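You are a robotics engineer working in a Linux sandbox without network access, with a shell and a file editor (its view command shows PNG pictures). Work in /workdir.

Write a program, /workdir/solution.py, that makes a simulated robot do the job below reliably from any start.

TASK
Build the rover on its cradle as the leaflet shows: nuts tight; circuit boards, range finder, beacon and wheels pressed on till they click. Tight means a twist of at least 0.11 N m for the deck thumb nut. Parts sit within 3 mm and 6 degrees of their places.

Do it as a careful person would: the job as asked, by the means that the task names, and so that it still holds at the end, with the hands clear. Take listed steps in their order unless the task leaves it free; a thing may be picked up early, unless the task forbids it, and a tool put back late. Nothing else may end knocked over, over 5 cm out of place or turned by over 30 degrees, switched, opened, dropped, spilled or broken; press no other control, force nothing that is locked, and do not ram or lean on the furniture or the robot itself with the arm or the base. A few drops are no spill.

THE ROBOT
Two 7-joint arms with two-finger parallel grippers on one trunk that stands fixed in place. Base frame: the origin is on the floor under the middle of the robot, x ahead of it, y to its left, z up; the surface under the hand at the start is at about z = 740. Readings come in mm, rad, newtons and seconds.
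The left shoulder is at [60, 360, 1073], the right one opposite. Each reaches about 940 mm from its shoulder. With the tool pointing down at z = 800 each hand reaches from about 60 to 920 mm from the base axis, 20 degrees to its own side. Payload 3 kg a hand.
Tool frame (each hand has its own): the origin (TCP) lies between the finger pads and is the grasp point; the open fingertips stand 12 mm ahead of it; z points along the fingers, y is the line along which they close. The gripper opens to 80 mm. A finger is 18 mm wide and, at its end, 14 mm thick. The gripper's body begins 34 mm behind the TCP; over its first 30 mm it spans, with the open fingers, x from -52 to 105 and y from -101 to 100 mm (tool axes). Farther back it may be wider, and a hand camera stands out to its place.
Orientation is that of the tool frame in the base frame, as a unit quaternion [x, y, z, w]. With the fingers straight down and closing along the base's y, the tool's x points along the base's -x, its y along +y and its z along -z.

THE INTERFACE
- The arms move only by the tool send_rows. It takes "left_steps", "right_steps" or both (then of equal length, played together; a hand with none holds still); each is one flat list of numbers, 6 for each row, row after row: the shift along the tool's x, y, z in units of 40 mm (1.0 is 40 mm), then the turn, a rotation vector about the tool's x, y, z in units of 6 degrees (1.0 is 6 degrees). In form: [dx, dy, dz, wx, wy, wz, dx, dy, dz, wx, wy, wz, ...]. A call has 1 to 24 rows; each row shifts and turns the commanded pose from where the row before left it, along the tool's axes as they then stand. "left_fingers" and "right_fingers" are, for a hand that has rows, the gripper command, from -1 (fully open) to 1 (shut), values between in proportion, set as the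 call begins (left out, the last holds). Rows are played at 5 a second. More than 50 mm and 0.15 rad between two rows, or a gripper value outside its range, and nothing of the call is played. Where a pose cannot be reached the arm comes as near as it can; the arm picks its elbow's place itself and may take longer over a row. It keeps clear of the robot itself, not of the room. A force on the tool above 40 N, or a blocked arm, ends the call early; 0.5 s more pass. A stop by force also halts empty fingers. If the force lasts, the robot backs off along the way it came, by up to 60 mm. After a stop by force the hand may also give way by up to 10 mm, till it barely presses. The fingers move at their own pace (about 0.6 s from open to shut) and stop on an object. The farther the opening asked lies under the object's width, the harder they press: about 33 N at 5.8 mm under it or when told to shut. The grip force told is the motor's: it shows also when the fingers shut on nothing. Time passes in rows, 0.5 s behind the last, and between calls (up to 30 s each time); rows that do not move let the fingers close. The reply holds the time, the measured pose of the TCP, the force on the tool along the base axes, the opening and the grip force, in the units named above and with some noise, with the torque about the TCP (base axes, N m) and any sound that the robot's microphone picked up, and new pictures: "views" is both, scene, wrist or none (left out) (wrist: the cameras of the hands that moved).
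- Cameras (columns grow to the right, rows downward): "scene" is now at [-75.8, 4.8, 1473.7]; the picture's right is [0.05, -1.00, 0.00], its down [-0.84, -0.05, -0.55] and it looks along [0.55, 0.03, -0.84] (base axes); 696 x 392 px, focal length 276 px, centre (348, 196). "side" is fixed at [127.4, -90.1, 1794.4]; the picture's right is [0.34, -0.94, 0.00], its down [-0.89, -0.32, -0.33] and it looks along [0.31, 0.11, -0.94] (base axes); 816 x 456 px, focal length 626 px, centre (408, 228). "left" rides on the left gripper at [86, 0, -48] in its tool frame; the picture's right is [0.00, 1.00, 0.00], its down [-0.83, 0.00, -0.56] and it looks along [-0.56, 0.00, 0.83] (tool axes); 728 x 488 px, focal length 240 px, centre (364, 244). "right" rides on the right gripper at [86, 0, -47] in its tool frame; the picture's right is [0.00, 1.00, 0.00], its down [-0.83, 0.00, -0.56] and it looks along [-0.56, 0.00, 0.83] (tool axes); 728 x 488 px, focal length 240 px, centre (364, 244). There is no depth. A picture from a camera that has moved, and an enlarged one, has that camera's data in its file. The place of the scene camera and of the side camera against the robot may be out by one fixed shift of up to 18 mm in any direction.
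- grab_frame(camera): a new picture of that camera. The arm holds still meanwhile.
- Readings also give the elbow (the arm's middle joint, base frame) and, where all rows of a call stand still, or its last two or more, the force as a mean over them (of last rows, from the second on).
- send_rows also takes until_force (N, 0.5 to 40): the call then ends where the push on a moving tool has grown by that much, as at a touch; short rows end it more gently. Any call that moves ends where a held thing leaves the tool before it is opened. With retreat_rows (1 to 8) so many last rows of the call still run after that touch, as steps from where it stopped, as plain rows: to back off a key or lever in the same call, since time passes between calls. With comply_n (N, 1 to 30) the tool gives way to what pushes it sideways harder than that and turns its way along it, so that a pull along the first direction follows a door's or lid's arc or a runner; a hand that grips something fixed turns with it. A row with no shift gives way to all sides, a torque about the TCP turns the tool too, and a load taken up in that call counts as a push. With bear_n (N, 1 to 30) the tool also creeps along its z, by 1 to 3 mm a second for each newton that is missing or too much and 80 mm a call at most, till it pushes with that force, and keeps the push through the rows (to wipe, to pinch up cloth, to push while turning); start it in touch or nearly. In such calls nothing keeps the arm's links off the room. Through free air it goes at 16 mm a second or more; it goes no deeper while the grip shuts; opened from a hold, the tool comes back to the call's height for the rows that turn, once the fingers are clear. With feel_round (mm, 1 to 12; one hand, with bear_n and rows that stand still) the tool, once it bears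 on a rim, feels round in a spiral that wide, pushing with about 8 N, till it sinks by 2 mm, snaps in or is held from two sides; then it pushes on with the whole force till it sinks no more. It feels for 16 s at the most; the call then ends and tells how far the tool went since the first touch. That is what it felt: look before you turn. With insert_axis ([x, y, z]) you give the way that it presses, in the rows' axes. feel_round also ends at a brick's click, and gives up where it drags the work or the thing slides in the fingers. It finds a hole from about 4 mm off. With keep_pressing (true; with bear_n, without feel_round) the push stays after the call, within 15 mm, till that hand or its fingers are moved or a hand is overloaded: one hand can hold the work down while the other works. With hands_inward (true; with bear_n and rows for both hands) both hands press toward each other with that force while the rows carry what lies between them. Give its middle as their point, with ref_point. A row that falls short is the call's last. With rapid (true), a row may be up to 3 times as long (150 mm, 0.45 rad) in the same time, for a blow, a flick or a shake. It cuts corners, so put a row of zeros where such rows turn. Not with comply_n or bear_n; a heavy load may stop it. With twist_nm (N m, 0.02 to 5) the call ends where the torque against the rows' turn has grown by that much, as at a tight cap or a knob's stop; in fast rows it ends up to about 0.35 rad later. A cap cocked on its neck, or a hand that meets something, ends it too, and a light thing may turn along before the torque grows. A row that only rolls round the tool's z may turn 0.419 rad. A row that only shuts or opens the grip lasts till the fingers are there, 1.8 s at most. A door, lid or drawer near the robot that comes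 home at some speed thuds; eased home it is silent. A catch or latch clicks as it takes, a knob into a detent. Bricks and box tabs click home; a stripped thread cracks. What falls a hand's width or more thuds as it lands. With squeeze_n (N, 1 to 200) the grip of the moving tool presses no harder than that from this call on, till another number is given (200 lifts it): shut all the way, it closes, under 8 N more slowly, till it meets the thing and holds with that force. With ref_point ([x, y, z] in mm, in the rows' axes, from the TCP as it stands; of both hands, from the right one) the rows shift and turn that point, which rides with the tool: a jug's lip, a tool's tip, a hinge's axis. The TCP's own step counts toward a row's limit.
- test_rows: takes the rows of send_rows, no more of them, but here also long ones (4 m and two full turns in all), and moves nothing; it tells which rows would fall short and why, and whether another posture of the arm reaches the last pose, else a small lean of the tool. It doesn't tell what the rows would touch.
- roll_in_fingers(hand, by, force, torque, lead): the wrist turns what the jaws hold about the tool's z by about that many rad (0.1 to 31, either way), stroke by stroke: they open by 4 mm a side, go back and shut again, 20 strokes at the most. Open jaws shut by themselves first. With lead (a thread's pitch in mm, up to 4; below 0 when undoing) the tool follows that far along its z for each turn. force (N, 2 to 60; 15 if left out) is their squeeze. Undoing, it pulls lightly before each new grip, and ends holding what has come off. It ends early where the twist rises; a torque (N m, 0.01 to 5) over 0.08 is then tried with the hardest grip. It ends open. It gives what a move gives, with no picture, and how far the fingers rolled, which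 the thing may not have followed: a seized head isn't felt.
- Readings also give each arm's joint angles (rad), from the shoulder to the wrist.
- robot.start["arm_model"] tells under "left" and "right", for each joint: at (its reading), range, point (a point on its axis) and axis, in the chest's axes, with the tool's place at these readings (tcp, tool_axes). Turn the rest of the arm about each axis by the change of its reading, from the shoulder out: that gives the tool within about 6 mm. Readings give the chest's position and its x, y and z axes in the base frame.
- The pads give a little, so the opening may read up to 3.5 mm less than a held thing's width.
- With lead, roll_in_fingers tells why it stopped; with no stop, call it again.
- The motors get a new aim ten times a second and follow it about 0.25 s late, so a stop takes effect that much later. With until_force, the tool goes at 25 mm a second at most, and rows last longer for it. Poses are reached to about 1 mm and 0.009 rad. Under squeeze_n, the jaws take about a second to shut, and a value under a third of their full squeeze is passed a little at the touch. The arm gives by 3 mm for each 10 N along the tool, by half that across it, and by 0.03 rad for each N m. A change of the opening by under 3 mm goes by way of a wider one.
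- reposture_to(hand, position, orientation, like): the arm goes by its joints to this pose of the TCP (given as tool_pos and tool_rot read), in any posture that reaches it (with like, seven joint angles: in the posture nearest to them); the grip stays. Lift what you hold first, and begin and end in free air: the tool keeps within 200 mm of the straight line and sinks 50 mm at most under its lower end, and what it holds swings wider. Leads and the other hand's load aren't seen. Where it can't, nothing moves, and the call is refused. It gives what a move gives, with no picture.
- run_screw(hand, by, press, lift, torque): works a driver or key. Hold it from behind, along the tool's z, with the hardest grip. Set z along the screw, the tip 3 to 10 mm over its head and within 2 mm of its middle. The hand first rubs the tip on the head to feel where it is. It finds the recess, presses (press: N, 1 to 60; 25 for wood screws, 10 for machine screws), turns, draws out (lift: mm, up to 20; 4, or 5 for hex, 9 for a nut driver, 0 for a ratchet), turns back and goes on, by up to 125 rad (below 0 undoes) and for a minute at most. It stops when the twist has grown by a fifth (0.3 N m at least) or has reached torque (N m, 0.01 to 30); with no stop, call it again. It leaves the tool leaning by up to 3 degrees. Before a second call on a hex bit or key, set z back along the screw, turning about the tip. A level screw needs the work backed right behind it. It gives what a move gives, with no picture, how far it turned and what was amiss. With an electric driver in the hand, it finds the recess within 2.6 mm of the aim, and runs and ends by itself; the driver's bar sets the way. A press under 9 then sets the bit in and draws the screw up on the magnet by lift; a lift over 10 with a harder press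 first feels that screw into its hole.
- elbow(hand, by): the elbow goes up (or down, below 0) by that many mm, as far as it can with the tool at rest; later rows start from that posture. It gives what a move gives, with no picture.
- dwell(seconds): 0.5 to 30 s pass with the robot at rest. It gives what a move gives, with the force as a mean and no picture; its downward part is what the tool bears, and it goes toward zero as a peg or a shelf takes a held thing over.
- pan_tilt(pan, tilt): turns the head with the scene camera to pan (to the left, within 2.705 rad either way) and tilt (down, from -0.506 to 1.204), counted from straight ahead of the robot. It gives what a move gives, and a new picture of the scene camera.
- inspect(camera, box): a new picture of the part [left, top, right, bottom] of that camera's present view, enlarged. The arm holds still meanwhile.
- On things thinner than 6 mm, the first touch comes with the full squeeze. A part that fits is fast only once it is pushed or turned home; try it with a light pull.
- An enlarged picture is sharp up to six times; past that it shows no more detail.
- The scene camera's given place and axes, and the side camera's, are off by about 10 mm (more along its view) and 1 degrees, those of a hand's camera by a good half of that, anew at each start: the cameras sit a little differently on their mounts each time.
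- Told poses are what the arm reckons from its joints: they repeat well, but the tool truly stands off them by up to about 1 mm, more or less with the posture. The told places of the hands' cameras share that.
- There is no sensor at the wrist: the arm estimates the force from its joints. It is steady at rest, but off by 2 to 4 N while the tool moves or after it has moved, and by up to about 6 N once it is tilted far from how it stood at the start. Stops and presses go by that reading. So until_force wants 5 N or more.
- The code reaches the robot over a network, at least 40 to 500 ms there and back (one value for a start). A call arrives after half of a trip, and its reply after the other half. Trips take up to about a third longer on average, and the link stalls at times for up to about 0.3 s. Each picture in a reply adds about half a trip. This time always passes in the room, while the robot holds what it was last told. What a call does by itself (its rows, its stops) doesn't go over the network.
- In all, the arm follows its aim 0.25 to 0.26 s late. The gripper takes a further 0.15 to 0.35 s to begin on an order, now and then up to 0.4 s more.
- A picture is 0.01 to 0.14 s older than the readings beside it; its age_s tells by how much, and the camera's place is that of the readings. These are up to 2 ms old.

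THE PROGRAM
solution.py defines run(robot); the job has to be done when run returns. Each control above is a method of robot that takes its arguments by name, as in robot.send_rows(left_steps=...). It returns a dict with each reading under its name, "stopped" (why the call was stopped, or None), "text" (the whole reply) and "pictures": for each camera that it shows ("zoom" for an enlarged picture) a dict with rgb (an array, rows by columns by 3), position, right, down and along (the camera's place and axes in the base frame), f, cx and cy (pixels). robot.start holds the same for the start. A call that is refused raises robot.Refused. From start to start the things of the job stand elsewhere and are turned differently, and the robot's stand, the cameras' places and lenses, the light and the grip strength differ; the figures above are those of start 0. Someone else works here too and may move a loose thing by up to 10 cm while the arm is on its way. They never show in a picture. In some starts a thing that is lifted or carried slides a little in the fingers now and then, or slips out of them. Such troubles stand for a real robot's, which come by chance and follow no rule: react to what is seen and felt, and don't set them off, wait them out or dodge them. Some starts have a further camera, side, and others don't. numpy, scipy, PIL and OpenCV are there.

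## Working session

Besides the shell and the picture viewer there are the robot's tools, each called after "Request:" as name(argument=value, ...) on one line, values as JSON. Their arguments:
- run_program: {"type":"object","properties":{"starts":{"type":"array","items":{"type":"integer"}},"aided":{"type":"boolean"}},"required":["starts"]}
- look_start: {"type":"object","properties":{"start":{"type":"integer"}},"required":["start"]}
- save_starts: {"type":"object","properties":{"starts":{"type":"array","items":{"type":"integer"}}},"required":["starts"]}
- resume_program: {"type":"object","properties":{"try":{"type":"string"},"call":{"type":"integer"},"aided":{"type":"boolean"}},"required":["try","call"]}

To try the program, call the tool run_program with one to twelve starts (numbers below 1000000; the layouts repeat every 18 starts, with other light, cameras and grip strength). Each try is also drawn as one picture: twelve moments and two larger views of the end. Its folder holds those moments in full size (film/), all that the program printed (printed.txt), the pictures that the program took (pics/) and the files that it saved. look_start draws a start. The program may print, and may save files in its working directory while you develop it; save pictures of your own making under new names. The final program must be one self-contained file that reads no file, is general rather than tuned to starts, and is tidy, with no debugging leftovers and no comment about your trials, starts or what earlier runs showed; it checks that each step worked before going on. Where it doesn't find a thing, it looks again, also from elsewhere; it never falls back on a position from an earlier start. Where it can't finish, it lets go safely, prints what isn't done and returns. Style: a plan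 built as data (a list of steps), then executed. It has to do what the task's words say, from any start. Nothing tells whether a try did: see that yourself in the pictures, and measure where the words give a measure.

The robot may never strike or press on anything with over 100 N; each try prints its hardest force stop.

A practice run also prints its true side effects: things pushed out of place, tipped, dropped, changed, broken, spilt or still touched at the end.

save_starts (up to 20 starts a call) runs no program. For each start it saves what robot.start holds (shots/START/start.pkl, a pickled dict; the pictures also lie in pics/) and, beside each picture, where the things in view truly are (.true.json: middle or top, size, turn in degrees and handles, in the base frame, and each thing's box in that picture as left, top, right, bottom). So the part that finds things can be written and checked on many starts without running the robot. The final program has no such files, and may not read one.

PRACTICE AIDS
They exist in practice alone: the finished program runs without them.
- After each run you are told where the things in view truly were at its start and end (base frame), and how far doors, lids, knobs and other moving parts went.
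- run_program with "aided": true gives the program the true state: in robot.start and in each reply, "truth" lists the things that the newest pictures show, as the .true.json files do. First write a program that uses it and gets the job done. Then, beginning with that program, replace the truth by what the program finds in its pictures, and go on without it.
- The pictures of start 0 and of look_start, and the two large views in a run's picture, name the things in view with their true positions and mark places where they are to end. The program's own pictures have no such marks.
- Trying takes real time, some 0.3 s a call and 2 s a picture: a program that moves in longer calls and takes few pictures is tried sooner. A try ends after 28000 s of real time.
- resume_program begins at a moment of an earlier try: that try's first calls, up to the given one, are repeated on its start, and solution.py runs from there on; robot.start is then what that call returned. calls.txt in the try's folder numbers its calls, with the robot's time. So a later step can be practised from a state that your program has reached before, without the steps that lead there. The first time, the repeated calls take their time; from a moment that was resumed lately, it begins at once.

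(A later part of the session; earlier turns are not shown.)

```bash
cd /workdir; cut -c1-230 runs/010_start9/log.txt | sed -n '7,200p'
```

```text
#13 17s repost l   -> [547.4, 235.7, 1066.9] F[-2.3, -0.4, 0.9] w80.0 g0.0
#14 17s send_r l 1 {'left_fingers': -1.0} -> [547.3, 235.9, 1066.8] F[-2.1, -0.5, 0.5] w80.0 g0.0
#20 22s repost l   -> [399.9, 399.8, 1180.2] F[0.8, -1.0, 1.4] w80.0 g0.0
#21 25s repost r   -> [555.1, -342.7, 1066.9] F[-2.6, 2.1, -1.5] w80.0 g0.1
#22 26s send_r r 1 {'right_fingers': -1.0} -> [555.0, -342.7, 1067.1] F[-2.4, 2.4, -1.3] w80.0 g0.1
   rover v[15, 23] s=0.55 d=[-1.34  3.26  5.3 ] [ 0.   0.1 -0.9] at [579.83 -49.38 776.17] [ 0.   0.1 -0. ]
   spot deck v[16, 17] | 0.58 [589.69 212.12 756.08] [ 0.4 -0.1 -0. ]
   spot wheel v[16, 17] | 0.44 [639.73 100.75 781.7 ] [89.4 -2.2 -0.1] | 0.43 [ 641.05 -199.06  776.84] [89.9  1.4  0.1]
   spot shield v[16, 17] | 0.52 [ 386.07 -278.86  747.24] [ 0.   0.3 31.1]
   spot battery v[16, 17] | 0.59 [ 617.73 -283.94  750.88] [  -1.6   -0.6 -142.9]
   spot controller v[16, 17] | 0.43 [ 424.06 -419.9   741.93] [ -2.3  -4.9 118.6]
   spot motor v[16, 17] | 0.54 [531.2   98.88 759.57] [-0.5  1.4 -0.2] | 0.49 [ 531.4  -198.15  762.02] [-178.9    4.     0.7]
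   spot beacon v[16, 17] | 0.43 [470.44  91.43 749.55] [-3.3  1.4 -2.2]
   spot finder v[16, 17] | 0.35 [573.68  46.58 747.46] [ 0.9  0.1 -4.4]
   spot nut v[16, 17] | 0.53 [ 748.94 -297.18  740.2 ] [-1.7  1.6  3. ] | 0.52 [ 428.25 -163.17  748.17] [-1.6 -0.5 -0. ] | 0.49 [ 495.01 -358.61  748.12] [ 0.9 -1.4  4.4] | 0.48 [447.36 -86.68 748.19] [-3.  -0.8 -1.9]
   spot spacer v[16, 17] | 0.62 [577.97 322.2  751.35] [-0.1  0.4  7.3] | 0.60 [421.21  74.68 759.47] [ 0.4 -0.8  3. ] | 0.53 [689.9   88.18 762.74] [ 0.4  0.1 -5.8] | 0.50 [620.21  64.91 759.35] [-2.8  0.8 -6.8]
=== battery after call 27 real 64s cpu 19s
   plan right battery direct=True w=38 take [ 617.73 -283.94  771.38] [180.    0.  127.1] leave [542.85 -49.37 796.72] [179.9   0.  -90. ] q=[ 0.57  0.53  0.    2.12  0.    0.49 -1.  ] 0.1s
#28 44s repost r   -> [617.9, -284.1, 881.3] F[-2.2, -0.5, 0.3] w80.0 g0.0
#29 45s send_r r 1 {'right_fingers': -1.0} -> [618.0, -284.3, 881.3] F[-2.3, -0.8, 0.3] w80.0 g0.1
   spot battery v[30] | 0.30 [ 614.11 -278.96  747.52] [   0.7   -1.  -143.1]
   plan right battery direct=True w=38 take [ 614.11 -278.96  768.67] [180.    0.  126.9] leave [542.85 -49.37 796.72] [179.9   0.  -90. ] q=[ 0.57  0.53  0.    2.12  0.    0.49 -1.  ] 0.1s
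#31 46s send_r r 3 {'right_fingers': -0.55} -> [614.3, -278.4, 809.2] F[-4.2, 0.2, -0.1] w61.9 g0.1
      miss [0.19 0.56 0.53] [0. 0. 0.]
   refit battery v[30, 32] s=0.36 d=[ 1.27 -0.45 -1.02] [-1.6 -2.7  0.2]
#33 48s send_r r 1 {'right_fingers': -0.12} -> [613.0, -279.2, 792.8] F[-3.5, 1.4, 0.4] w45.0 g0.1
      miss [-1.08 -0.1   0.19] [ 0.1 -0.1  0.1]
#34 49s send_r r 1 {'until_force': 8} -> [614.9, -279.4, 769.7] F[-3.1, -1.5, -2.5] w45.0 g0.1
      miss [ 0.47 -0.56 -0.92] [0.1 0.1 0.1]
#35 50s send_r r 1 {'right_fingers': 1.0} -> [614.9, -279.4, 769.8] F[-2.4, -1.2, -2.5] w37.6 g22.1
#36 52s send_r r 3  -> [613.6, -279.4, 829.7] F[-2.5, -1.8, -2.3] w37.6 g22.0
      miss [-0.24  0.81 -0.09] [-0.1  0.2 -0. ]
#37 53s repost r   -> [613.1, -279.9, 879.4] F[-4.3, -0.2, -2.2] w37.6 g21.8
#38 56s repost r   -> [543.1, -48.4, 851.5] F[-2.6, -0.3, -1.4] w37.6 g22.1
#39 57s send_r r 1  -> [542.5, -49.2, 843.0] F[-3.4, 1.6, -0.7] w37.6 g22.1
      miss [-0.41 -0.52  1.13] [ 0.2 -0.1  0. ]
   refit battery v[40] s=0.36 d=[-0.1   1.27 -4.06] [-4.1 -0.2  0.4]
   rover v[40] s=0.62 d=[ 0.37 -0.91 -1.4 ] [-0.1  0.  -0.1] at [580.2  -50.29 774.78] [-0.1  0.1 -0.1]
   refit chassis v[40] s=0.62 d=[-0. -0. -0.] [-0. -0.  0.]
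#41 58s send_r r 2  -> [543.6, -51.7, 811.0] F[-3.0, 1.5, -2.6] w37.6 g22.8
      miss [ 0.16  0.74 -0.47] [-0.2 -0.1 -0. ]
   refit battery v[42] s=0.62 d=[ 0.23  3.78 -0.79] [-1.7 -0.2 -0.5]
   rover v[40, 42] s=0.54 d=[-0.17  0.13  0.35] [-0.1 -0.  -0.1] at [580.03 -50.15 775.13] [-0.3  0.1 -0.2]
   refit chassis v[40, 42] s=0.54 d=[-0.    0.01 -0.  ] [-0. -0. -0.]
#43 60s send_r r 1  -> [543.1, -57.3, 808.4] F[-3.0, 1.5, -2.5] w37.6 g21.3
      miss [-0.04 -0.66 -0.51] [0.  0.1 0.1]
#44 60s send_r r 1  -> [543.4, -56.7, 806.9] F[-2.5, 1.5, -1.5] w37.6 g22.2
      miss [ 0.26 -0.05 -0.01] [-0.   0.1  0.2]
#45 62s send_r r 6 {'until_force': 8} -> [543.6, -56.9, 804.5] F[-2.3, 0.2, -0.8] w37.6 g22.3 stopped in row 5 (right hand): the force on the tool changed by as much as was asked; the commanded pose now lies on the row's line, as 
      miss [ 0.48 -0.2   8.09] [0.  0.1 0.2]
   short 5.09 off [ 0.47 -0.24 -0.  ] [0.  0.1 0.2]
#46 69s send_r r 5 {'bear_n': 10, 'insert_axis': [0.1, -0.01, 1.0], 'feel_round': 3} -> [542.7, -58.4, 799.8] F[-2.3, 0.9, -1.3] w37.6 g21.8 the right tool went since the first touch: [-0.9, -1.4, 0.0] stopped in row 5 (right hand
   short 0.38 off [-0.43 -1.72  0.  ] [0.  0.1 0.3]
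#47 70s send_r r 1 {'right_fingers': -0.07} -> [542.7, -58.5, 799.7] F[-2.2, 0.8, -1.6] w42.6 g0.1
#48 71s send_r r 2  -> [543.0, -58.5, 844.1] F[-3.4, -0.5, -0.5] w42.6 g0.0
      miss [-0.14 -0.   -0.6 ] [-0.1  0.1  0. ]
   rover v[49] s=0.60 d=[-0.07 -0.51 -0.08] [ 0.1 -0.2  0.1] at [579.95 -50.66 775.05] [-0.2 -0.1 -0.1]
   refit chassis v[49] s=0.60 d=[ 0.    0.   -0.01] [ 0. -0. -0.]
   refit battery v[49] s=0.70 d=[0.15 0.17 0.07] [-0.1 -0.3 -0.1]
   SEATED [-0.3  -0.98  0.71] [-0.2  0.1  0.2]
=== left motor after call 49 real 141s cpu 21s
   plan left motor direct=True w=19.0 take [536.2   98.86 769.97] [180.    0.  179.8] leave [615.47 -10.66 796.42] [-179.8    0.1  179.9] q=[0.59 0.74 0.   1.72 0.   0.67 0.59] 0.1s
#50 74s repost r   -> [399.8, -400.0, 1180.1] F[-2.6, 1.5, -1.5] w42.6 g0.0
#51 76s repost l   -> [536.4, 98.9, 879.4] F[0.5, -0.5, 1.3] w80.0 g0.0
#52 77s send_r l 1 {'left_fingers': -1.0} -> [536.2, 98.8, 880.3] F[-0.5, -0.3, 1.5] w80.0 g0.1
   spot motor v[53] | 0.51 [531.81  98.54 757.02] [-0.3 -0.6 -0.1]
   plan left motor direct=True w=19.0 take [536.81  98.54 769.57] [180.    0.  179.9] leave [615.47 -10.66 796.42] [-179.8    0.1  179.9] q=[0.59 0.74 0.   1.72 0.   0.67 0.59] 0.1s
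#54 79s send_r l 3 {'left_fingers': -0.07} -> [536.7, 98.3, 809.3] F[-0.4, -1.5, 0.2] w42.9 g0.1
      miss [-0.11 -0.24 -0.27] [-0.3  0.1  0.2]
   refit motor v[53, 55] s=0.61 d=[-0.65  0.12 -0.94] [ 0.3  0.3 -0. ]
#56 80s send_r l 1 {'left_fingers': 0.35} -> [536.6, 98.5, 791.6] F[-1.0, -0.8, -0.5] w25.8 g0.0
      miss [ 0.43 -0.16  0.03] [ 0.1 -0.   0.2]
#57 82s send_r l 1 {'until_force': 8} -> [536.2, 98.4, 769.6] F[0.2, -0.2, 1.3] w25.8 g0.0
      miss [ 0.03 -0.26  0.03] [ 0.1 -0.3 -0.1]
#58 83s send_r l 1 {'left_fingers': 1.0} -> [536.2, 98.5, 769.5] F[0.2, -0.9, 0.9] w18.4 g21.8
#59 84s send_r l 3  -> [536.2, 98.9, 829.4] F[0.4, -0.7, -0.4] w18.4 g22.2
      miss [ 0.    0.52 -0.1 ] [0. 0. 0.]
#60 86s repost l   -> [615.4, -10.6, 853.0] F[-0.4, -0.9, 0.0] w18.4 g21.9
#61 87s send_r l 1  -> [615.3, -10.7, 844.3] F[0.4, -0.1, 0.8] w18.4 g21.2
      miss [-0.18 -0.16  0.95] [-0.1 -0.1 -0. ]
   refit motor v[62] s=0.52 d=[ 0.1  -0.02 -1.06] [0.1 0.1 0.1]
   rover v[62] s=0.69 d=[-0.22  0.5   0.15] [0.3 0.1 0.1] at [579.73 -50.16 775.2 ] [ 0.2 -0.1 -0. ]
   refit chassis v[62] s=0.70 d=[ 0.06 -0.02  0.05] [0.1 0.1 0. ]
#63 88s send_r l 2  -> [615.2, -10.6, 812.0] F[-1.0, -0.1, -0.4] w18.4 g22.2
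      miss [ 0.   -0.29  0.17] [ 0.2 -0.  -0.1]
   refit motor v[64] s=0.54 d=[-0.06  0.02  0.05] [-0.2  0.  -0. ]
   rover v[62, 64] s=0.66 d=[-0.14 -0.07  0.32] [ 0.1 -0.1  0. ] at [579.65 -50.25 775.57] [ 0.3 -0.1  0. ]
   refit chassis v[62, 64] s=0.67 d=[-0.    0.01  0.05] [ 0.  0. -0.]
#65 89s send_r l 1  -> [615.3, -10.3, 808.2] F[-0.6, -0.3, 0.5] w18.4 g22.0
      miss [ 0.22  0.15 -0.51] [-0.1  0.   0.5]
#66 90s send_r l 1  -> [615.1, -10.2, 806.4] F[-0.5, -0.8, 0.2] w18.4 g21.7
      miss [ 0.02  0.24 -0.31] [-0.1  0.1 -0. ]
#67 92s send_r l 6 {'until_force': 8} -> [615.4, -10.5, 797.7] F[-1.8, -0.1, 4.4] w18.4 g21.8
      miss [ 0.31 -0.13  2.49] [ 0.2  0.2 -0.2]
   short -0.50 off [ 0.32 -0.11 -0.02] [ 0.2  0.2 -0.2]
   short -0.50 off [ 0.32 -0.11 -0.02] [ 0.2  0.2 -0.2]
#68 93s send_r l 1 {'left_fingers': 0.4} -> [615.4, -10.5, 797.7] F[-1.0, -0.6, 0.3] w24.5 g0.1
#69 94s send_r l 2  -> [615.4, -10.6, 840.2] F[-0.3, -1.3, -0.7] w24.5 g0.1
      miss [ 0.    0.53 -2.5 ] [0. 0. 0.]
   rover v[70] s=0.68 d=[ 0.24 -0.08 -0.13] [-0.1  0.1 -0. ] at [579.88 -50.32 775.48] [0.2 0.  0. ]
   refit chassis v[70] s=0.69 d=[ 0.02 -0.01  0.02] [ 0.  0. -0.]
   refit motor v[70] s=0.57 d=[ 0.03  0.01 -0.1 ] [-0.2  0.2 -0.1]
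   SEATED [ 0.02  0.04 -0.37] [ 0.1  0.2 -0.2]
=== right motor after call 70 real 182s cpu 22s
   plan right motor direct=True w=19.0 take [ 537.3  -198.32  774.64] [ 178.9   -4.  -179.3] leave [615.43 -90.42 799.31] [ 179.8   -0.1 -180. ] q=[0.45 0.62 0.   1.95 0.01 0.58 0.45] 0.1s
#71 98s repost l   -> [400.2, 400.2, 1180.0] F[0.3, -0.9, 1.3] w24.5 g0.0
#72 100s repost r   -> [537.0, -199.9, 884.2] F[-2.7, 1.1, -0.6] w42.6 g0.1
#73 101s send_r r 1 {'right_fingers': -1.0} -> [536.8, -200.3, 884.3] F[-3.3, 0.8, -1.1] w79.6 g0.0
   spot motor v[74] | 0.40 [ 530.63 -198.69  758.47] [179.4   1.    0.1]
   plan right motor direct=True w=19.0 take [ 535.63 -198.68  769.57] [-180.     0.  -179.9] leave [615.42 -90.41 796.71] [ 179.8   -0.1 -180. ] q=[0.45 0.62 0.   1.95 0.01 0.57 0.45] 0.1s
#75 103s send_r r 3 {'right_fingers': -0.07} -> [535.5, -199.3, 810.0] F[-2.6, 0.6, 1.1] w42.6 g0.1
      miss [-0.13 -0.62  0.43] [ 0.1  0.3 -0.3]
   refit motor v[74, 76] s=0.49 d=[ 0.25 -0.01 -1.11] [-0.6  0.6 -0.1]
#77 104s send_r r 1 {'right_fingers': 0.35} -> [536.1, -198.1, 791.9] F[-2.9, 1.9, -1.4] w25.6 g0.1
      miss [0.22 0.6  0.33] [-0.  -0.1 -0.2]
#78 106s send_r r 1 {'until_force': 8} -> [536.1, -198.7, 769.1] F[-4.6, 0.3, -0.7] w25.6 g0.1
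      miss [ 0.22 -0.   -0.47] [-0.  -0.2  0.4]
#79 107s send_r r 1 {'right_fingers': 1.0} -> [536.1, -198.7, 769.0] F[-4.5, 0.5, -1.0] w18.4 g21.1
#80 108s send_r r 3  -> [535.7, -199.2, 829.1] F[-2.2, -0.5, -1.1] w18.4 g22.1
      miss [-0.4 -0.5  0.1] [-0.   0.1 -0. ]
#81 110s repost r   -> [615.5, -90.0, 853.3] F[-3.7, 1.0, -1.3] w18.4 g21.8
#82 110s send_r r 1  -> [615.5, -91.4, 843.2] F[-4.4, 1.3, 0.7] w18.4 g22.3
      miss [-0.15 -0.8   0.07] [ 0.1 -0.1 -0.5]
   refit motor v[83] s=0.46 d=[ 0.49  0.05 -1.24] [-0.2  0.4 -0.3]
   rover v[83] s=0.65 d=[-0.17 -0.19 -0.37] [-0.1  0.2 -0. ] at [579.73 -50.52 775.13] [ 0.1  0.2 -0. ]
   refit chassis v[83] s=0.67 d=[-0.03 -0.02 -0.08] [-0.1  0.   0. ]
#84 112s send_r r 2  -> [615.4, -89.7, 810.3] F[-3.0, 1.0, -1.8] w18.4 g21.9
      miss [ 0.36  0.89 -0.69] [ 0.  -0.1  0.1]
   refit motor v[85] s=0.46 d=[ 0.06 -0.02 -0.05] [0. 0. 0.]
   rover v[83, 85] s=0.62 d=[0.06 0.27 0.01] [ 0.1 -0.1  0. ] at [579.76 -50.28 775.06] [0.1 0.2 0. ]
   refit chassis v[83, 85] s=0.65 d=[ 0.   -0.02  0.01] [0.  0.1 0.1]
#86 113s send_r r 1  -> [614.6, -91.1, 808.3] F[-3.4, 1.3, -1.9] w18.4 g22.1
      miss [-0.46 -0.76  0.8 ] [-0.1 -0.2  0.1]
#87 114s send_r r 1  -> [615.4, -90.2, 805.3] F[-3.1, 1.2, -1.8] w18.4 g22.0
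      miss [ 0.35  0.14 -0.2 ] [0.  0.3 0. ]
#88 115s send_r r 6 {'until_force': 8} -> [615.6, -90.4, 796.9] F[-2.5, 0.1, 4.3] w18.4 g22.0
      miss [ 0.6  -0.09  2.9 ] [0.4 0.  0. ]
   short -0.09 off [ 0.58 -0.08 -0.01] [0.4 0.  0. ]
   short -0.09 off [ 0.58 -0.08 -0.01] [0.4 0.  0. ]
#89 117s send_r r 1 {'right_fingers': 0.4} -> [615.6, -90.4, 797.0] F[-2.7, 1.5, -1.0] w24.5 g0.0
#90 118s send_r r 2  -> [614.5, -90.5, 838.5] F[-3.7, 0.7, -0.6] w24.5 g0.0
      miss [-1.1   0.44 -3.5 ] [0. 0. 0.]
   rover v[91] s=0.65 d=[-0.13 -0.15  0.1 ] [-0.1  0.1 -0.1] at [579.63 -50.44 775.17] [ 0.1  0.3 -0. ]
   refit chassis v[91] s=0.69 d=[-0.02 -0.04  0.01] [0.  0.  0.1]
   refit motor v[91] s=0.50 d=[-1.02 -0.03  0.64] [-0.8  0.4  0.2]
   SEATED [-0.29  0.16  0.48] [-0.4  0.3  0.3]
=== rear left spacer after call 91 real 222s cpu 24s
   plan left spacer direct=True w=11 take [620.21  64.91 776.35] [180.    0.   53.2] leave [655.72 -10.44 802.81] [-179.8    0.3   15.1] q=[ 0.56  0.82  0.    1.55  0.    0.78 -2.32] 0.9s
#92 122s repost r   -> [399.5, -400.6, 1179.9] F[-1.0, 1.0, -0.6] w24.5 g0.0
#93 125s repost l   -> [620.3, 64.4, 885.9] F[0.7, -0.6, 0.3] w24.5 g0.0
#94 126s send_r l 1 {'left_fingers': -1.0} -> [620.4, 64.7, 886.2] F[0.6, -0.3, 0.3] w80.0 g0.1
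   spot spacer v[95] | 0.35 [621.61  66.06 759.8 ] [0.5 0.7 1.4]
   plan left spacer direct=True w=11 take [621.61  66.06 776.8 ] [180.    0.   61.4] leave [655.72 -10.44 802.81] [-179.8    0.3   15.1] q=[ 0.56  0.82  0.    1.55  0.    0.78 -2.32] 0.8s
#96 129s send_r l 3 {'left_fingers': 0.12} -> [621.0, 66.8, 816.6] F[-0.5, -1.5, 0.2] w35.5 g0.0
      miss [-0.61  0.74 -0.2 ] [-0.1  0.1  0.3]
   refit spacer v[95, 97] s=0.45 d=[0.15 0.19 0.56] [0.4 0.8 1.7]
#98 130s send_r l 1 {'left_fingers': 0.55} -> [621.9, 66.0, 800.0] F[-0.2, -1.1, 1.4] w18.4 g0.0
      miss [ 0.14 -0.26  0.64] [-0.1  0.1 -0.2]
#99 132s send_r l 1 {'until_force': 8} -> [622.2, 66.0, 777.5] F[-0.1, 0.3, -0.3] w18.4 g0.0
      miss [ 0.44 -0.26  0.14] [-0.1  0.1 -0.2]
#100 133s send_r l 1 {'left_fingers': 1.0} -> [622.1, 66.3, 777.3] F[0.1, 0.3, 1.0] w10.4 g22.2
#101 134s send_r l 3  -> [622.0, 66.3, 837.0] F[-0.6, -0.9, -0.5] w10.4 g21.7
      miss [-0.07 -0.02 -0.3 ] [ 0.   0.2 -0.1]
#102 136s repost l   -> [655.7, -11.2, 883.6] F[-0.6, -0.5, -0.1] w10.4 g21.7
#103 137s send_r l 1  -> [656.3, -9.9, 873.6] F[-0.6, -0.1, 1.9] w10.4 g21.6
      miss [ 0.16  0.65 -0.15] [ 0.1  0.1 -0. ]
   refit spacer v[104] s=0.39 d=[1.48 0.4  0.21] [ 0.2  0.7 -0. ]
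   rover v[104] s=0.57 d=[ 0.1   0.3  -0.17] [ 0.1 -0.3 -0.1] at [579.71 -50.18 775.01] [0.2 0.1 0. ]
   refit chassis v[104] s=0.64 d=[0.07 0.05 0.12] [-0.1 -0.1 -0. ]
#105 138s send_r l 2  -> [654.8, -10.9, 840.9] F[0.8, 0.0, -0.3] w10.4 g21.9
      miss [ 0.48 -0.31 -0.  ] [-0.1 -0.1 -0.1]
   refit spacer v[106] s=0.41 d=[1.06 0.19 0.95] [-0.   0.9 -0. ]
   rover v[104, 106] s=0.57 d=[0.31 0.02 0.19] [-0.  -0.2  0. ] at [580.09 -50.11 775.31] [ 0.1 -0.2  0. ]
   refit chassis v[104, 106] s=0.61 d=[0.02 0.03 0.17] [-0.1  0.1 -0. ]
#107 139s send_r l 1  -> [653.4, -11.0, 837.0] F[-0.1, 0.1, 1.1] w10.4 g22.3
      miss [ 0.18 -0.36  0.14] [-0.1 -0.2 -0.1]
#108 140s send_r l 1  -> [653.4, -10.2, 836.5] F[-0.2, -0.6, 3.6] w10.4 g21.9
      miss [0.17 0.43 1.64] [-0.1 -0.2 -0.1]
#109 142s send_r l 19 {'until_force': 8} -> [653.8, -10.3, 836.5] F[0.0, -0.1, 0.9] w10.4 g21.9 stopped in row 4 (left hand): the force on the tool changed by as much as was asked; the commanded pose now lies on the row's line, as
      miss [ 0.5   0.32 37.14] [-0.2  0.2 -0.1]
   short 34.13 off [0.57 0.33 0.01] [-0.2  0.2 -0.1]
#110 150s send_r l 5 {'bear_n': 10, 'insert_axis': [-0.04, -0.02, 1.0], 'feel_round': 3} -> [657.8, -8.5, 805.0] F[0.6, -1.2, 1.8] w10.4 g22.1 the left tool went since the first touch: [4.1, 2.1, -31.3] stopped in row 5 (left hand
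   short 2.51 off [4.51 2.12 0.13] [-0.6  2.7 -0.1]
#111 152s send_r l 1 {'left_fingers': 0.6} -> [657.7, -8.5, 804.9] F[0.9, -1.0, 0.6] w16.3 g0.0
#112 153s send_r l 2  -> [657.6, -8.2, 849.1] F[-0.9, -0.7, -1.2] w16.3 g0.1
      miss [ 0.   -0.07 -0.8 ] [0. 0. 0.]
   rover v[113] s=0.42 d=[0.27 1.28 0.96] [-0.   0.2  0.2] at [580.38 -48.8  776.45] [-0.   0.1  0.2]
   refit chassis v[113] s=0.44 d=[-0.11 -0.05 -0.07] [ 0.   0.1 -0.1]
   refit spacer v[113] s=0.48 d=[-3.07 -0.89 -1.78] [ 3.1 -8.7 -0.3]
   !! TROUBLE the part is not home
Traceback (most recent call last):
  File "solution.py", line 1568, in run
    try: _run(robot)
         ~~~~^^^^^^^
```

```bash
cd /workdir; ls; wc -l src/*.py dev/*.py; cat src/a_geom.py src/b_view.py
```

```text
dev
mont.py
pics
runs
shots
solution.py
src
src_old
start0
v
   191 src/a_geom.py
   230 src/b_view.py
   140 src/c_parts.py
   244 src/d_find.py
   141 src/e_arm.py
   157 src/f_plan.py
   343 src/g_job.py
    28 dev/colours.py
    37 dev/dlib.py
    20 dev/e1.py
    45 dev/e2.py
    12 dev/e3.py
    54 dev/e4.py
    37 dev/e5.py
   125 dev/hook.py
    65 dev/kin0.py
    26 dev/label.py
    11 dev/layouts.py
    25 dev/m_chassis.py
   113 dev/m_parts.py
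    12 dev/palette.py
    62 dev/pfit.py
    12 dev/t.py
    37 dev/t_plan.py
    28 dev/t_survey.py
    64 dev/xlib.py
  2259 total
import itertools

import cv2
import numpy as np
from scipy.spatial.transform import Rotation

cv2.setNumThreads(1)

# ----------------------------------------------------------------------------
# Frames and solids (mm and degrees; a pose is a 4 x 4 matrix)
# ----------------------------------------------------------------------------

X, Y, Z = np.eye(3)
MATERIALS = ["wood", "mat", "black", "yellow", "orange", "red", "green", "blue", "white", "shade", "metal", "hole"]
MAT, WHITE, SHADE, METAL = (MATERIALS.index(name) for name in ("mat", "white", "shade", "metal"))


def frame(place=(0, 0, 0), axes=np.eye(3)):
    pose = np.eye(4)
    pose[:3, :3], pose[:3, 3] = axes, place
    return pose


def shift(x=0.0, y=0.0, z=0.0):
    return frame((x, y, z))


def turn(axis, degrees):
    return frame(axes=Rotation.from_rotvec(np.radians(degrees) * np.asarray(axis, float)).as_matrix())


def inverse(pose):
    return frame(-pose[:3, :3].T @ pose[:3, 3], pose[:3, :3].T)


def moved(pose, points):
    return np.asarray(points) @ pose[:3, :3].T + pose[:3, 3]


def carried(poses, points):
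    """The points as each of many poses moves them."""
    return points @ poses[:, :3, :3].transpose(0, 2, 1) + poses[:, None, :3, 3]


def nudged(pose, twist):
    """The pose shifted by twist[:3] and turned about its own origin by twist[3:] (rad)."""
    return frame(pose[:3, 3] + twist[:3], Rotation.from_rotvec(twist[3:]).as_matrix() @ pose[:3, :3])


def twist_between(a, b):
    return np.r_[b[:3, 3] - a[:3, 3], Rotation.from_matrix(b[:3, :3] @ a[:3, :3].T).as_rotvec()]


def gap(a, b):
    """Distance and angle between two poses."""
    twist = twist_between(a, b)
    return np.linalg.norm(twist[:3]), np.degrees(np.linalg.norm(twist[3:]))


def tilt(pose):
    """How far the pose's z axis leans from the vertical, up or down."""
    return np.degrees(np.arccos(np.minimum(np.abs(pose[..., 2, 2]), 1)))


def unit(v):
    return v / np.maximum(np.linalg.norm(v, axis=-1, keepdims=True), 1e-9)


def lattice(xs, ys):
    return np.stack(np.meshgrid(xs, ys), -1)


def loft(material, rings, axis):
    """A convex solid through rings given as (outline, height along the axis)."""
    points = np.array([np.c_[outline, np.full(len(outline), height)] for outline, height in rings], float)
    return material, np.roll(points, axis + 1, axis=2)


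def block(material, x, y, z, axis=2, radius=0.0, bevel=0.0):
    """A box between the given limits, rounded about one axis and bevelled at that axis's ends."""
    (a0, a1), (b0, b1), (low, high) = np.roll([sorted(x), sorted(y), sorted(z)], -axis - 1, axis=0)

    def outline(inset):
        r = max(radius - inset, 0.05) if radius else 0
        k = inset + r
        corners = [(a1 - k, b1 - k), (a0 + k, b1 - k), (a0 + k, b0 + k), (a1 - k, b0 + k)]
        steps = np.linspace(0, 90, 5 if radius > 2.5 else 2) if radius else [0]
        return [(a + r * np.cos(t), b + r * np.sin(t))
                for i, (a, b) in enumerate(corners) for t in np.radians(90 * i + np.array(steps))]

    levels = [(bevel, low), (0, low + bevel), (0, high - bevel), (bevel, high)] if bevel else [(0, low), (0, high)]
    return loft(material, [(outline(inset), height) for inset, height in levels], axis)


def rod(material, centre, profile, axis=2, sides=24):
    """A turned solid; the profile lists (height, radius) with rising height."""
    t = np.arange(sides) * 2 * np.pi / sides
    circle = np.c_[np.cos(t), np.sin(t)]
    return loft(material, [(np.add(centre, r * circle), height) for height, r in profile], axis)


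def placed(pose, solids):
    return [(material, moved(pose, rings)) for material, rings in solids]


class Shape:
    """A union of convex solids, with what is needed to cast rays at it and to find its edges."""

    def __init__(self, solids):
        self.solids = solids
        normals, offsets, materials, ends, faces, self.first = [], [], [], [], [], []
        for material, rings in solids:
            m, n, _ = rings.shape
            ahead = np.roll(rings, -1, axis=1)
            sides = unit(np.cross(ahead[:-1] - rings[:-1], rings[1:] - rings[:-1])).reshape(-1, 3)
            up = unit(np.cross(rings[0], ahead[0]).sum(0))
            normal = np.vstack([sides, -up, up])
            base = len(materials)
            self.first.append(base)
            normals.append(normal)
            offsets.append((rings.reshape(-1, 3) @ normal.T).max(0))
            materials += [MATERIALS.index(material)] * len(normal)
            band = base + np.arange((m - 1) * n).reshape(m - 1, n)
            stack = np.vstack([np.full(n, base + len(sides)), band, np.full(n, base + len(sides) + 1)])
            ends += [np.stack([rings, ahead], 2).reshape(-1, 2, 3), np.stack([rings[:-1], rings[1:]], 2).reshape(-1, 2, 3)]
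            faces += [np.stack([stack[:-1], stack[1:]], 2).reshape(-1, 2),
                      np.stack([np.roll(band, 1, axis=1), band], 2).reshape(-1, 2)]
        self.normals, self.offsets = np.vstack(normals), np.concatenate(offsets)
        self.materials, self.ends, self.faces = np.array(materials), np.vstack(ends), np.vstack(faces)
        self.sharp = (self.normals[self.faces[:, 0]] * self.normals[self.faces[:, 1]]).sum(1) < 0.85
        self.spans = list(zip(self.first, self.first[1:] + [len(materials)]))
        self.hulls = [rings.reshape(-1, 3) for _, rings in solids]
        self.corners = np.vstack(self.hulls)
        self.low, self.high = self.corners.min(0), self.corners.max(0)
        self.middle, self.radius = (self.low + self.high) / 2, np.linalg.norm(self.high - self.low) / 2
        self.centres = np.array([hull.mean(0) for hull in self.hulls])
        self.radii = np.array([np.linalg.norm(hull - hull.mean(0), axis=1).max() for hull in self.hulls])

    def cast(self, origin, rays):
        """For unit rays from one origin: the distance to the first face hit, and that face (-1: none)."""
        depth, face = np.full(len(rays), np.inf), np.full(len(rays), -1)
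        toward = self.centres - origin
        passing = (toward @ rays.T).clip(0) ** 2 >= ((toward ** 2).sum(1) - self.radii ** 2)[:, None]
        for solid in np.flatnonzero(passing.any(1)):
            (a, b), near = self.spans[solid], np.flatnonzero(passing[solid])
            slope = rays[near] @ self.normals[a:b].T
            slope[np.abs(slope) < 1e-9] = 1e-9
            t = (self.offsets[a:b] - self.normals[a:b] @ origin) / slope
            enter = np.where(slope < 0, t, -np.inf)
            which = enter.argmax(1)
            enter = enter[np.arange(len(near)), which]
            hit = (enter > 0) & (enter < np.where(slope > 0, t, np.inf).min(1)) & (enter < depth[near])
            depth[near[hit]], face[near[hit]] = enter[hit], a + which[hit]
        return depth, face

    def looks(self, faces, pose):
        """The material that each face shows (-1: no face). White counts as shade unless it faces up."""
        material = np.where(faces >= 0, self.materials[faces], -1)
        return np.where((material == WHITE) & (self.normals[faces] @ pose[2, :3] < 0.5), SHADE, material)

    def distance(self, points):
        """Roughly how far each point lies outside the shape (below zero: inside)."""
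        return np.maximum.reduceat(points @ self.normals.T - self.offsets, self.first, axis=1).min(1)

    def skin(self, spacing):
        """Points spread over the surface, edges and corners included."""
        found = []
        for _, rings in self.solids:
            middles = rings.mean(1, keepdims=True) + np.zeros_like(rings)
            mesh = np.concatenate([middles[:1], rings, middles[-1:]])
            mesh = np.concatenate([mesh, mesh[:, :1]], 1)
            for axis in (0, 1):
                lengths = np.linalg.norm(np.diff(mesh, axis=axis), axis=2).max(1 - axis)
                at = np.concatenate([i + np.arange(0, 1, spacing / max(d, spacing)) for i, d in enumerate(lengths)])
                at = np.r_[at, len(lengths)]
                mesh = np.apply_along_axis(lambda line: np.interp(at, np.arange(len(line)), line), axis, mesh)
            found.append(mesh.reshape(-1, 3))
        points = np.vstack(found)
        points = points[np.argsort(-np.linalg.norm(points - self.middle, axis=1))]
        return points[np.unique(np.round(points / spacing * 1.3), axis=0, return_index=True)[1]]

    def outline(self, eye, spacing):
        """Points along the silhouettes and creases as seen from the eye, with the edges' directions."""
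        front = (self.normals @ eye > self.offsets)[self.faces]
        ends = self.ends[(front[:, 0] != front[:, 1]) | (front[:, 0] & self.sharp)]
        step = ends[:, 1] - ends[:, 0]
        length = np.linalg.norm(np.cross(step, unit(ends[:, 0] - eye)), axis=1) + 1e-9
        total = np.cumsum(length)
        at = np.arange(spacing / 2, total[-1], max(spacing, total[-1] / 1500))
        i = np.searchsorted(total, at)
        return ends[i, 1] - step[i] * ((total[i] - at) / length[i])[:, None], unit(step[i])


# ----------------------------------------------------------------------------
# Pictures and the fitting of shapes to them
# ----------------------------------------------------------------------------

# For each material: the scatter of its hue, and its colours from shade to glare. Wood and mat lead with their usual one.
PALETTE = {
    "wood": (0.025, [(145, 115, 74), (205, 166, 110), (105, 82, 50), (72, 55, 33), (60, 41, 20), (42, 31, 17)]),
    "mat": (0.018, [(55, 72, 80), (84, 106, 116), (38, 50, 55), (24, 32, 35)]),
    "black": (0.035, [(11, 12, 11), (16, 13, 9), (29, 23, 14), (31, 29, 26), (41, 35, 27), (56, 53, 49)]),
    "yellow": (0.056, [(68, 45, 7), (73, 51, 16), (83, 54, 4), (154, 112, 15), (165, 122, 31), (172, 134, 50)]),
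    "orange": (0.04, [(152, 61, 12), (149, 63, 20), (157, 70, 31), (149, 72, 40), (155, 83, 57), (167, 105, 81), (88, 36, 10)]),
    "red": (0.048, [(71, 22, 16), (103, 22, 16), (97, 26, 20), (114, 44, 38), (114, 59, 53), (134, 95, 86)]),
    "green": (0.06, [(42, 69, 25), (53, 67, 28), (40, 85, 33), (39, 100, 38), (81, 114, 65)]),
    "blue": (0.05, [(22, 35, 49), (38, 43, 51), (18, 52, 75), (27, 52, 71), (36, 67, 106), (56, 79, 111), (75, 90, 109)]),
    "white": (0.03, [(160, 152, 131), (164, 161, 152), (225, 216, 192)]),
    "shade": (0.024, [(62, 60, 53), (84, 68, 46), (99, 84, 62), (101, 92, 76)]),
    "metal": (0.05, [(45, 42, 36), (81, 80, 74), (106, 84, 55), (125, 112, 87), (203, 196, 177)])}
TO_HUES = np.array([[1 / 3, 1, 0], [1 / 3, -1, -1], [1 / 3, 0, 1]], np.float32)


def tone(rgb):
    return np.log(np.asarray(rgb, np.float32) + 20)


def sample(image, pixels):
    maps = np.asarray(pixels, np.float32).reshape(len(pixels), -1, 2)
    values = cv2.remap(image, maps, None, cv2.INTER_LINEAR, borderMode=cv2.BORDER_REPLICATE)
    return values.reshape(np.shape(pixels)[:-1] + image.shape[2:])


class View:
    """One picture of a hand's camera."""

    def __init__(self, picture, tool, mount, opening):
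        self.tool, self.camera, self.opening = tool, tool @ mount, opening
        self.hand = [(PALM, tool)] + [(FINGER, tool @ pose) for pose in finger_poses(opening)]
        self.hiders, self.table = self.hand, None
        self.f, self.centre = picture["f"], np.array([picture["cx"], picture["cy"]]) - 0.5
        self.rgb, self.size = picture["rgb"], np.array(picture["rgb"].shape[1::-1])
        self.tones = cv2.GaussianBlur(tone(self.rgb), (0, 0), 0.9)
        self.grain = 1.5 * np.median(np.abs(np.diff(self.tones[::7], axis=1))) + 0.002

    def project(self, points):
        local = moved(inverse(self.camera), points)
        return self.centre + self.f * local[..., :2] / np.maximum(local[..., 2:], 1.0)

    def rays(self, pixels):
        flat = (np.asarray(pixels, float) - self.centre) / self.f
        return unit(np.concatenate([flat, np.ones_like(flat[..., :1])], -1)) @ self.camera[:3, :3].T

    def at_height(self, pixels, z):
        rays, eye = self.rays(pixels), self.camera[:3, 3]
        return eye + rays * (z - eye[2]) / np.minimum(rays[..., 2:], -0.02)

    def inside(self, pixels, margin=0):
        return ((pixels >= margin) & (pixels <= self.size - 1 - margin)).all(-1)

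    def pixel_size(self, point):
        return max(moved(inverse(self.camera), point)[2], 1.0) / self.f

    def cast(self, shape, pose, pixels):
        return shape.cast(moved(inverse(pose), self.camera[:3, 3]), self.rays(pixels) @ pose[:3, :3])

    def free_depth(self, pixels):
        """How far each pixel's ray goes before something other than the sought thing stops it."""
        eye, rays, depth = self.camera[:3, 3], self.rays(pixels), np.full(len(pixels), np.inf)
        for shape, pose in self.hiders:
            toward = moved(pose, shape.middle) - eye
            if (rays @ toward).max(initial=0) ** 2 >= toward @ toward - shape.radius ** 2:
                depth = np.minimum(depth, shape.cast(moved(inverse(pose), eye), rays @ pose[:3, :3])[0])
        return depth

    def covered(self):
        """The pixels that the hand and the known things take up."""
        mask = np.zeros(self.size[::-1], np.uint8)
        for shape, pose in self.hiders:
            for hull in shape.hulls:
                pixels = self.project(moved(pose, hull)).clip(-9000, 9000).astype(np.int32)
                if (moved(inverse(self.camera) @ pose, hull)[:, 2] > 1).any():
                    cv2.fillConvexPoly(mask, cv2.convexHull(pixels), 1)
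        return cv2.dilate(mask, np.ones((5, 5), np.uint8))

    def sort_colours(self, ground, light):
        """Judges the light by the wood and mat among the ground points, then rates each colour in the picture."""
        pixels = self.project(ground)
        pixels = pixels[self.inside(pixels)][:30000]
        usual = tone([PALETTE[name][1][0] for name in ("wood", "mat")])
        lights = (sample(self.tones, pixels)[:, None] - usual).reshape(-1, 3) if len(pixels) else np.zeros((0, 3))
        for tolerance in (0.15, 0.08, 0.05):
            alike = lights[np.linalg.norm((lights - light) @ TO_HUES[:, 1:], axis=1) < tolerance]
            if len(alike) > 0.05 * len(pixels):
                light = np.median(alike @ TO_HUES, axis=0) @ np.linalg.inv(TO_HUES)
        levels = ((cv2.GaussianBlur(self.tones, (0, 0), 0.8) - tone(0)) / 0.025).astype(np.int32)
        codes = (levels[..., 0] << 14) + (levels[..., 1] << 7) + levels[..., 2]
        present = np.bincount(codes.ravel()) > 0
        self.codes = (np.cumsum(present, dtype=np.int32) - 1)[codes]
        hues = ((((np.flatnonzero(present)[:, None] >> [14, 7, 0]) & 127) + 0.5) * 0.025 + tone(0)) @ TO_HUES
        density = []
        for scatter, colours in PALETTE.values():
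            scatter = np.hypot(scatter, 0.015 + self.grain)
            apart = (hues[:, None] - np.minimum(tone(colours) + light, tone(255)) @ TO_HUES) / [0.22, scatter, scatter]
            density.append((1 + (apart ** 2).sum(2).min(1) / 8) ** -5.5 * (0.04 / scatter) ** 2)
        density = np.array(density)
        rivalry = np.where(np.arange(len(density)) <= MAT, 2.0, 0.3)[:, None] * density
        rivals = np.array([np.delete(rivalry, [i, METAL], 0).max(0) for i in range(len(density))])
        self.table = np.vstack([density / (density + rivals + 0.002), np.full(len(hues), 0.5)]).T.astype(np.float32)
        self.table[:, SHADE] = self.table[:, [WHITE, SHADE]].max(1)
        self.table[:, METAL] = 0.6 * (density[METAL] / (density[METAL] + 0.01)) * (1 - 0.5 * self.table[:, :2].max(1))
        return light

    def likeness(self, pixels, material=slice(None)):
        """From 0 to 1: how much the pixels look like a material, or like each."""
        x, y = np.moveaxis(np.round(pixels).clip(0, self.size - 1).astype(int), -1, 0)
        return self.table[self.codes[y, x], material]


class Edges:
    """The visible edge points of a shape in a view, each with the picture's edges found beside it."""

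    def __init__(self, view, shape, pose, reach):
        self.view = view
        eye, scale = view.camera[:3, 3], view.pixel_size(moved(pose, shape.middle))
        points, along = shape.outline(moved(inverse(pose), eye), 4 * scale)
        world = moved(pose, points)
        pixels = view.project(world)
        across = unit(view.project(world + 0.1 * along @ pose[:3, :3].T) - pixels)[:, ::-1] * [1, -1]
        distance = np.linalg.norm(world - eye, axis=1)
        (depth_a, face_a), (depth_b, face_b) = (view.cast(shape, pose, pixels + s * across) for s in (-0.8, 0.8))
        kinds = shape.looks(np.c_[face_a, face_b], pose)
        creased = (shape.normals[face_a] * shape.normals[face_b]).sum(1) < 0.9
        keep = view.inside(pixels, 3) & (np.abs(np.minimum(depth_a, depth_b) - distance) < 0.7 + 4 * scale)
        keep &= np.where((kinds < 0).any(1), (kinds >= 0).any(1), creased | (shape.materials[face_a] != shape.materials[face_b]))
        for s in (-1, 1):
            keep[keep] = view.free_depth(pixels[keep] + s * across[keep] * (2 + 0.3 / scale)) > distance[keep] - 1.5
        self.points, self.across, self.kinds = points[keep], across[keep], kinds[keep]
        self.count = keep.sum()
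        if self.count:
            self.search(pixels[keep], max(reach / scale, 4.0))

    def search(self, pixels, reach):
        """Keeps the three likeliest edges on the line across each point."""
        view, across = self.view, self.across
        steps = np.arange(-np.ceil(reach) - 2, np.ceil(reach) + 3)
        line = pixels[:, None] + steps[:, None] * across[:, None]
        aside = (across[:, ::-1] * [1, -1])[:, None]
        tones = sum(sample(view.tones, line + k * aside) for k in (-2, 0, 2)) / 3
        slope = np.linalg.norm(tones[:, 2:] - tones[:, :-2], axis=2) / 2
        before, here, after = slope[:, :-2], slope[:, 1:-1], slope[:, 2:]
        peak = (here > before) & (here >= after)
        offsets = steps[2:-2] + np.where(peak, 0.5 * (after - before) / np.maximum(2 * here - before - after, 1e-6), 0)
        strength = (here - 1.5 * view.grain).clip(0)
        strength = peak * strength / (strength + 0.03) * view.inside(line[:, 2:-2], 2)
        strength *= np.minimum(1, 1.5 * here / cv2.dilate(here, np.ones((1, 9), np.uint8)).clip(1e-6))
        if view.table is not None:
            strength *= self.colour_support(line[:, 2:-2])
        best = np.argsort(-strength * np.exp(-(offsets / reach) ** 2), axis=1)[:, :3]
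        self.strength = np.take_along_axis(strength, best, 1)
        self.found = (pixels * across).sum(1)[:, None] + np.take_along_axis(offsets, best, 1)

    def colour_support(self, line):
        """How well the colours on both sides of each place on the lines suit the expected materials."""
        support = np.ones(line.shape[:2])
        for side, sign in enumerate((-1, 1)):
            own, other = self.kinds[:, [side]], self.kinds[:, [1 - side]]
            pixels = line + sign * 3 * self.across[:, None]
            support *= np.where(own >= 0, np.minimum(1, 0.25 + 1.5 * self.view.likeness(pixels, own)),
                                1 - 0.6 * self.view.likeness(pixels, other) * (other < METAL))
        return support

    def terms(self, pose, spread):
        """Per point: the miss in mm, its weight, and how a twist of the pose lessens the miss."""
        view = self.view
        world = moved(pose, self.points)
        local = moved(inverse(view.camera), world)
        scale = local[:, 2] / view.f
        flat = local[:, :2] / local[:, 2:]
        miss = (self.found - ((view.centre + view.f * flat) * self.across).sum(1)[:, None]) * scale[:, None]
        share = self.strength * np.exp(-0.5 * (miss / np.maximum(spread, 0.9 * scale)[:, None]) ** 2)
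        total = share.sum(1)
        direction = np.c_[self.across, -(self.across * flat).sum(1)] @ view.camera[:3, :3].T
        return ((share * miss).sum(1) / (total + 1e-9), total / (total + 0.25),
                np.c_[direction, np.cross(world - pose[:3, 3], direction)])


def doubt(across, up, tilt, yaw, axes=np.eye(3)):
    """The covariance of a pose that is known to within so many mm and degrees; across and tilt may be pairs."""
    spread = np.kron(np.eye(2), axes) * np.r_[np.ones(2) * across, up, np.radians(np.r_[np.ones(2) * tilt, yaw])]
    return spread @ spread.T


def fit(sights, pose, covariance, reach, expected=None):
    """Draws the pose to where the shapes' edges are in the views; sights lists (view, shape).

    Gives the pose, its covariance, and the share of the edges that the pictures bear out.
    """
    expected, prior = pose if expected is None else expected, np.linalg.inv(covariance)
    information, weights = prior, [np.zeros(1)]
    for stage in range(int(np.ceil(np.log2(max(reach / 0.6, 1)))) + 1):
        span = reach / 2 ** stage
        seen = [edges for edges in (Edges(view, shape, pose, span) for view, shape in sights) if edges.count > 5]
        for spread in (0.6, 0.5, 0.4, 0.3, 0.25) if seen else ():
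            information, pull, weights = prior.copy(), prior @ twist_between(pose, expected), []
            for edges in seen:
                miss, weight, slopes = edges.terms(pose, spread * span)
                weights.append(weight)
                noise = 0.05 + 0.5 * edges.view.pixel_size(pose[:3, 3])
                weighted = slopes.T * weight / (noise ** 2 * (1 + edges.count / 60))
                information += weighted @ slopes
                pull += weighted @ miss
            pose = nudged(pose, np.linalg.solve(information, pull))
    return pose, np.linalg.inv(information), np.concatenate(weights).mean()


def calibrate(views):
    """The camera's true mount, from pictures of the fingers at different openings with the arm at rest."""
    grid = np.arange(-18, 19, 2.0)
    offsets = np.array(list(itertools.product(grid, grid, grid)))
    pad = Shape(FINGER.solids[:1]).skin(4.0)
    greys, score = [cv2.GaussianBlur(view.tones.mean(2), (0, 0), 2) for view in views], 0
    for view, grey in zip(views, greys):
        view.hiders, view.camera = [], inverse(view.tool) @ view.camera
        points = np.vstack([moved(pose, pad) for pose in finger_poses(view.opening)])
        darker = np.max(greys, axis=0) - grey
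        score = score + sample(darker.clip(0, 0.5) - grey, view.project(points + offsets[:, None])).mean(1)
    sights = [(view, Shape([solid for pose in finger_poses(view.opening) for solid in placed(pose, FINGER.solids)]))
              for view in views]
    pose, _, support = fit(sights, shift(*offsets[score.argmax()]), doubt(8, 8, 1.5, 1.5), 4.0)
    return inverse(pose) @ views[0].camera, support
```

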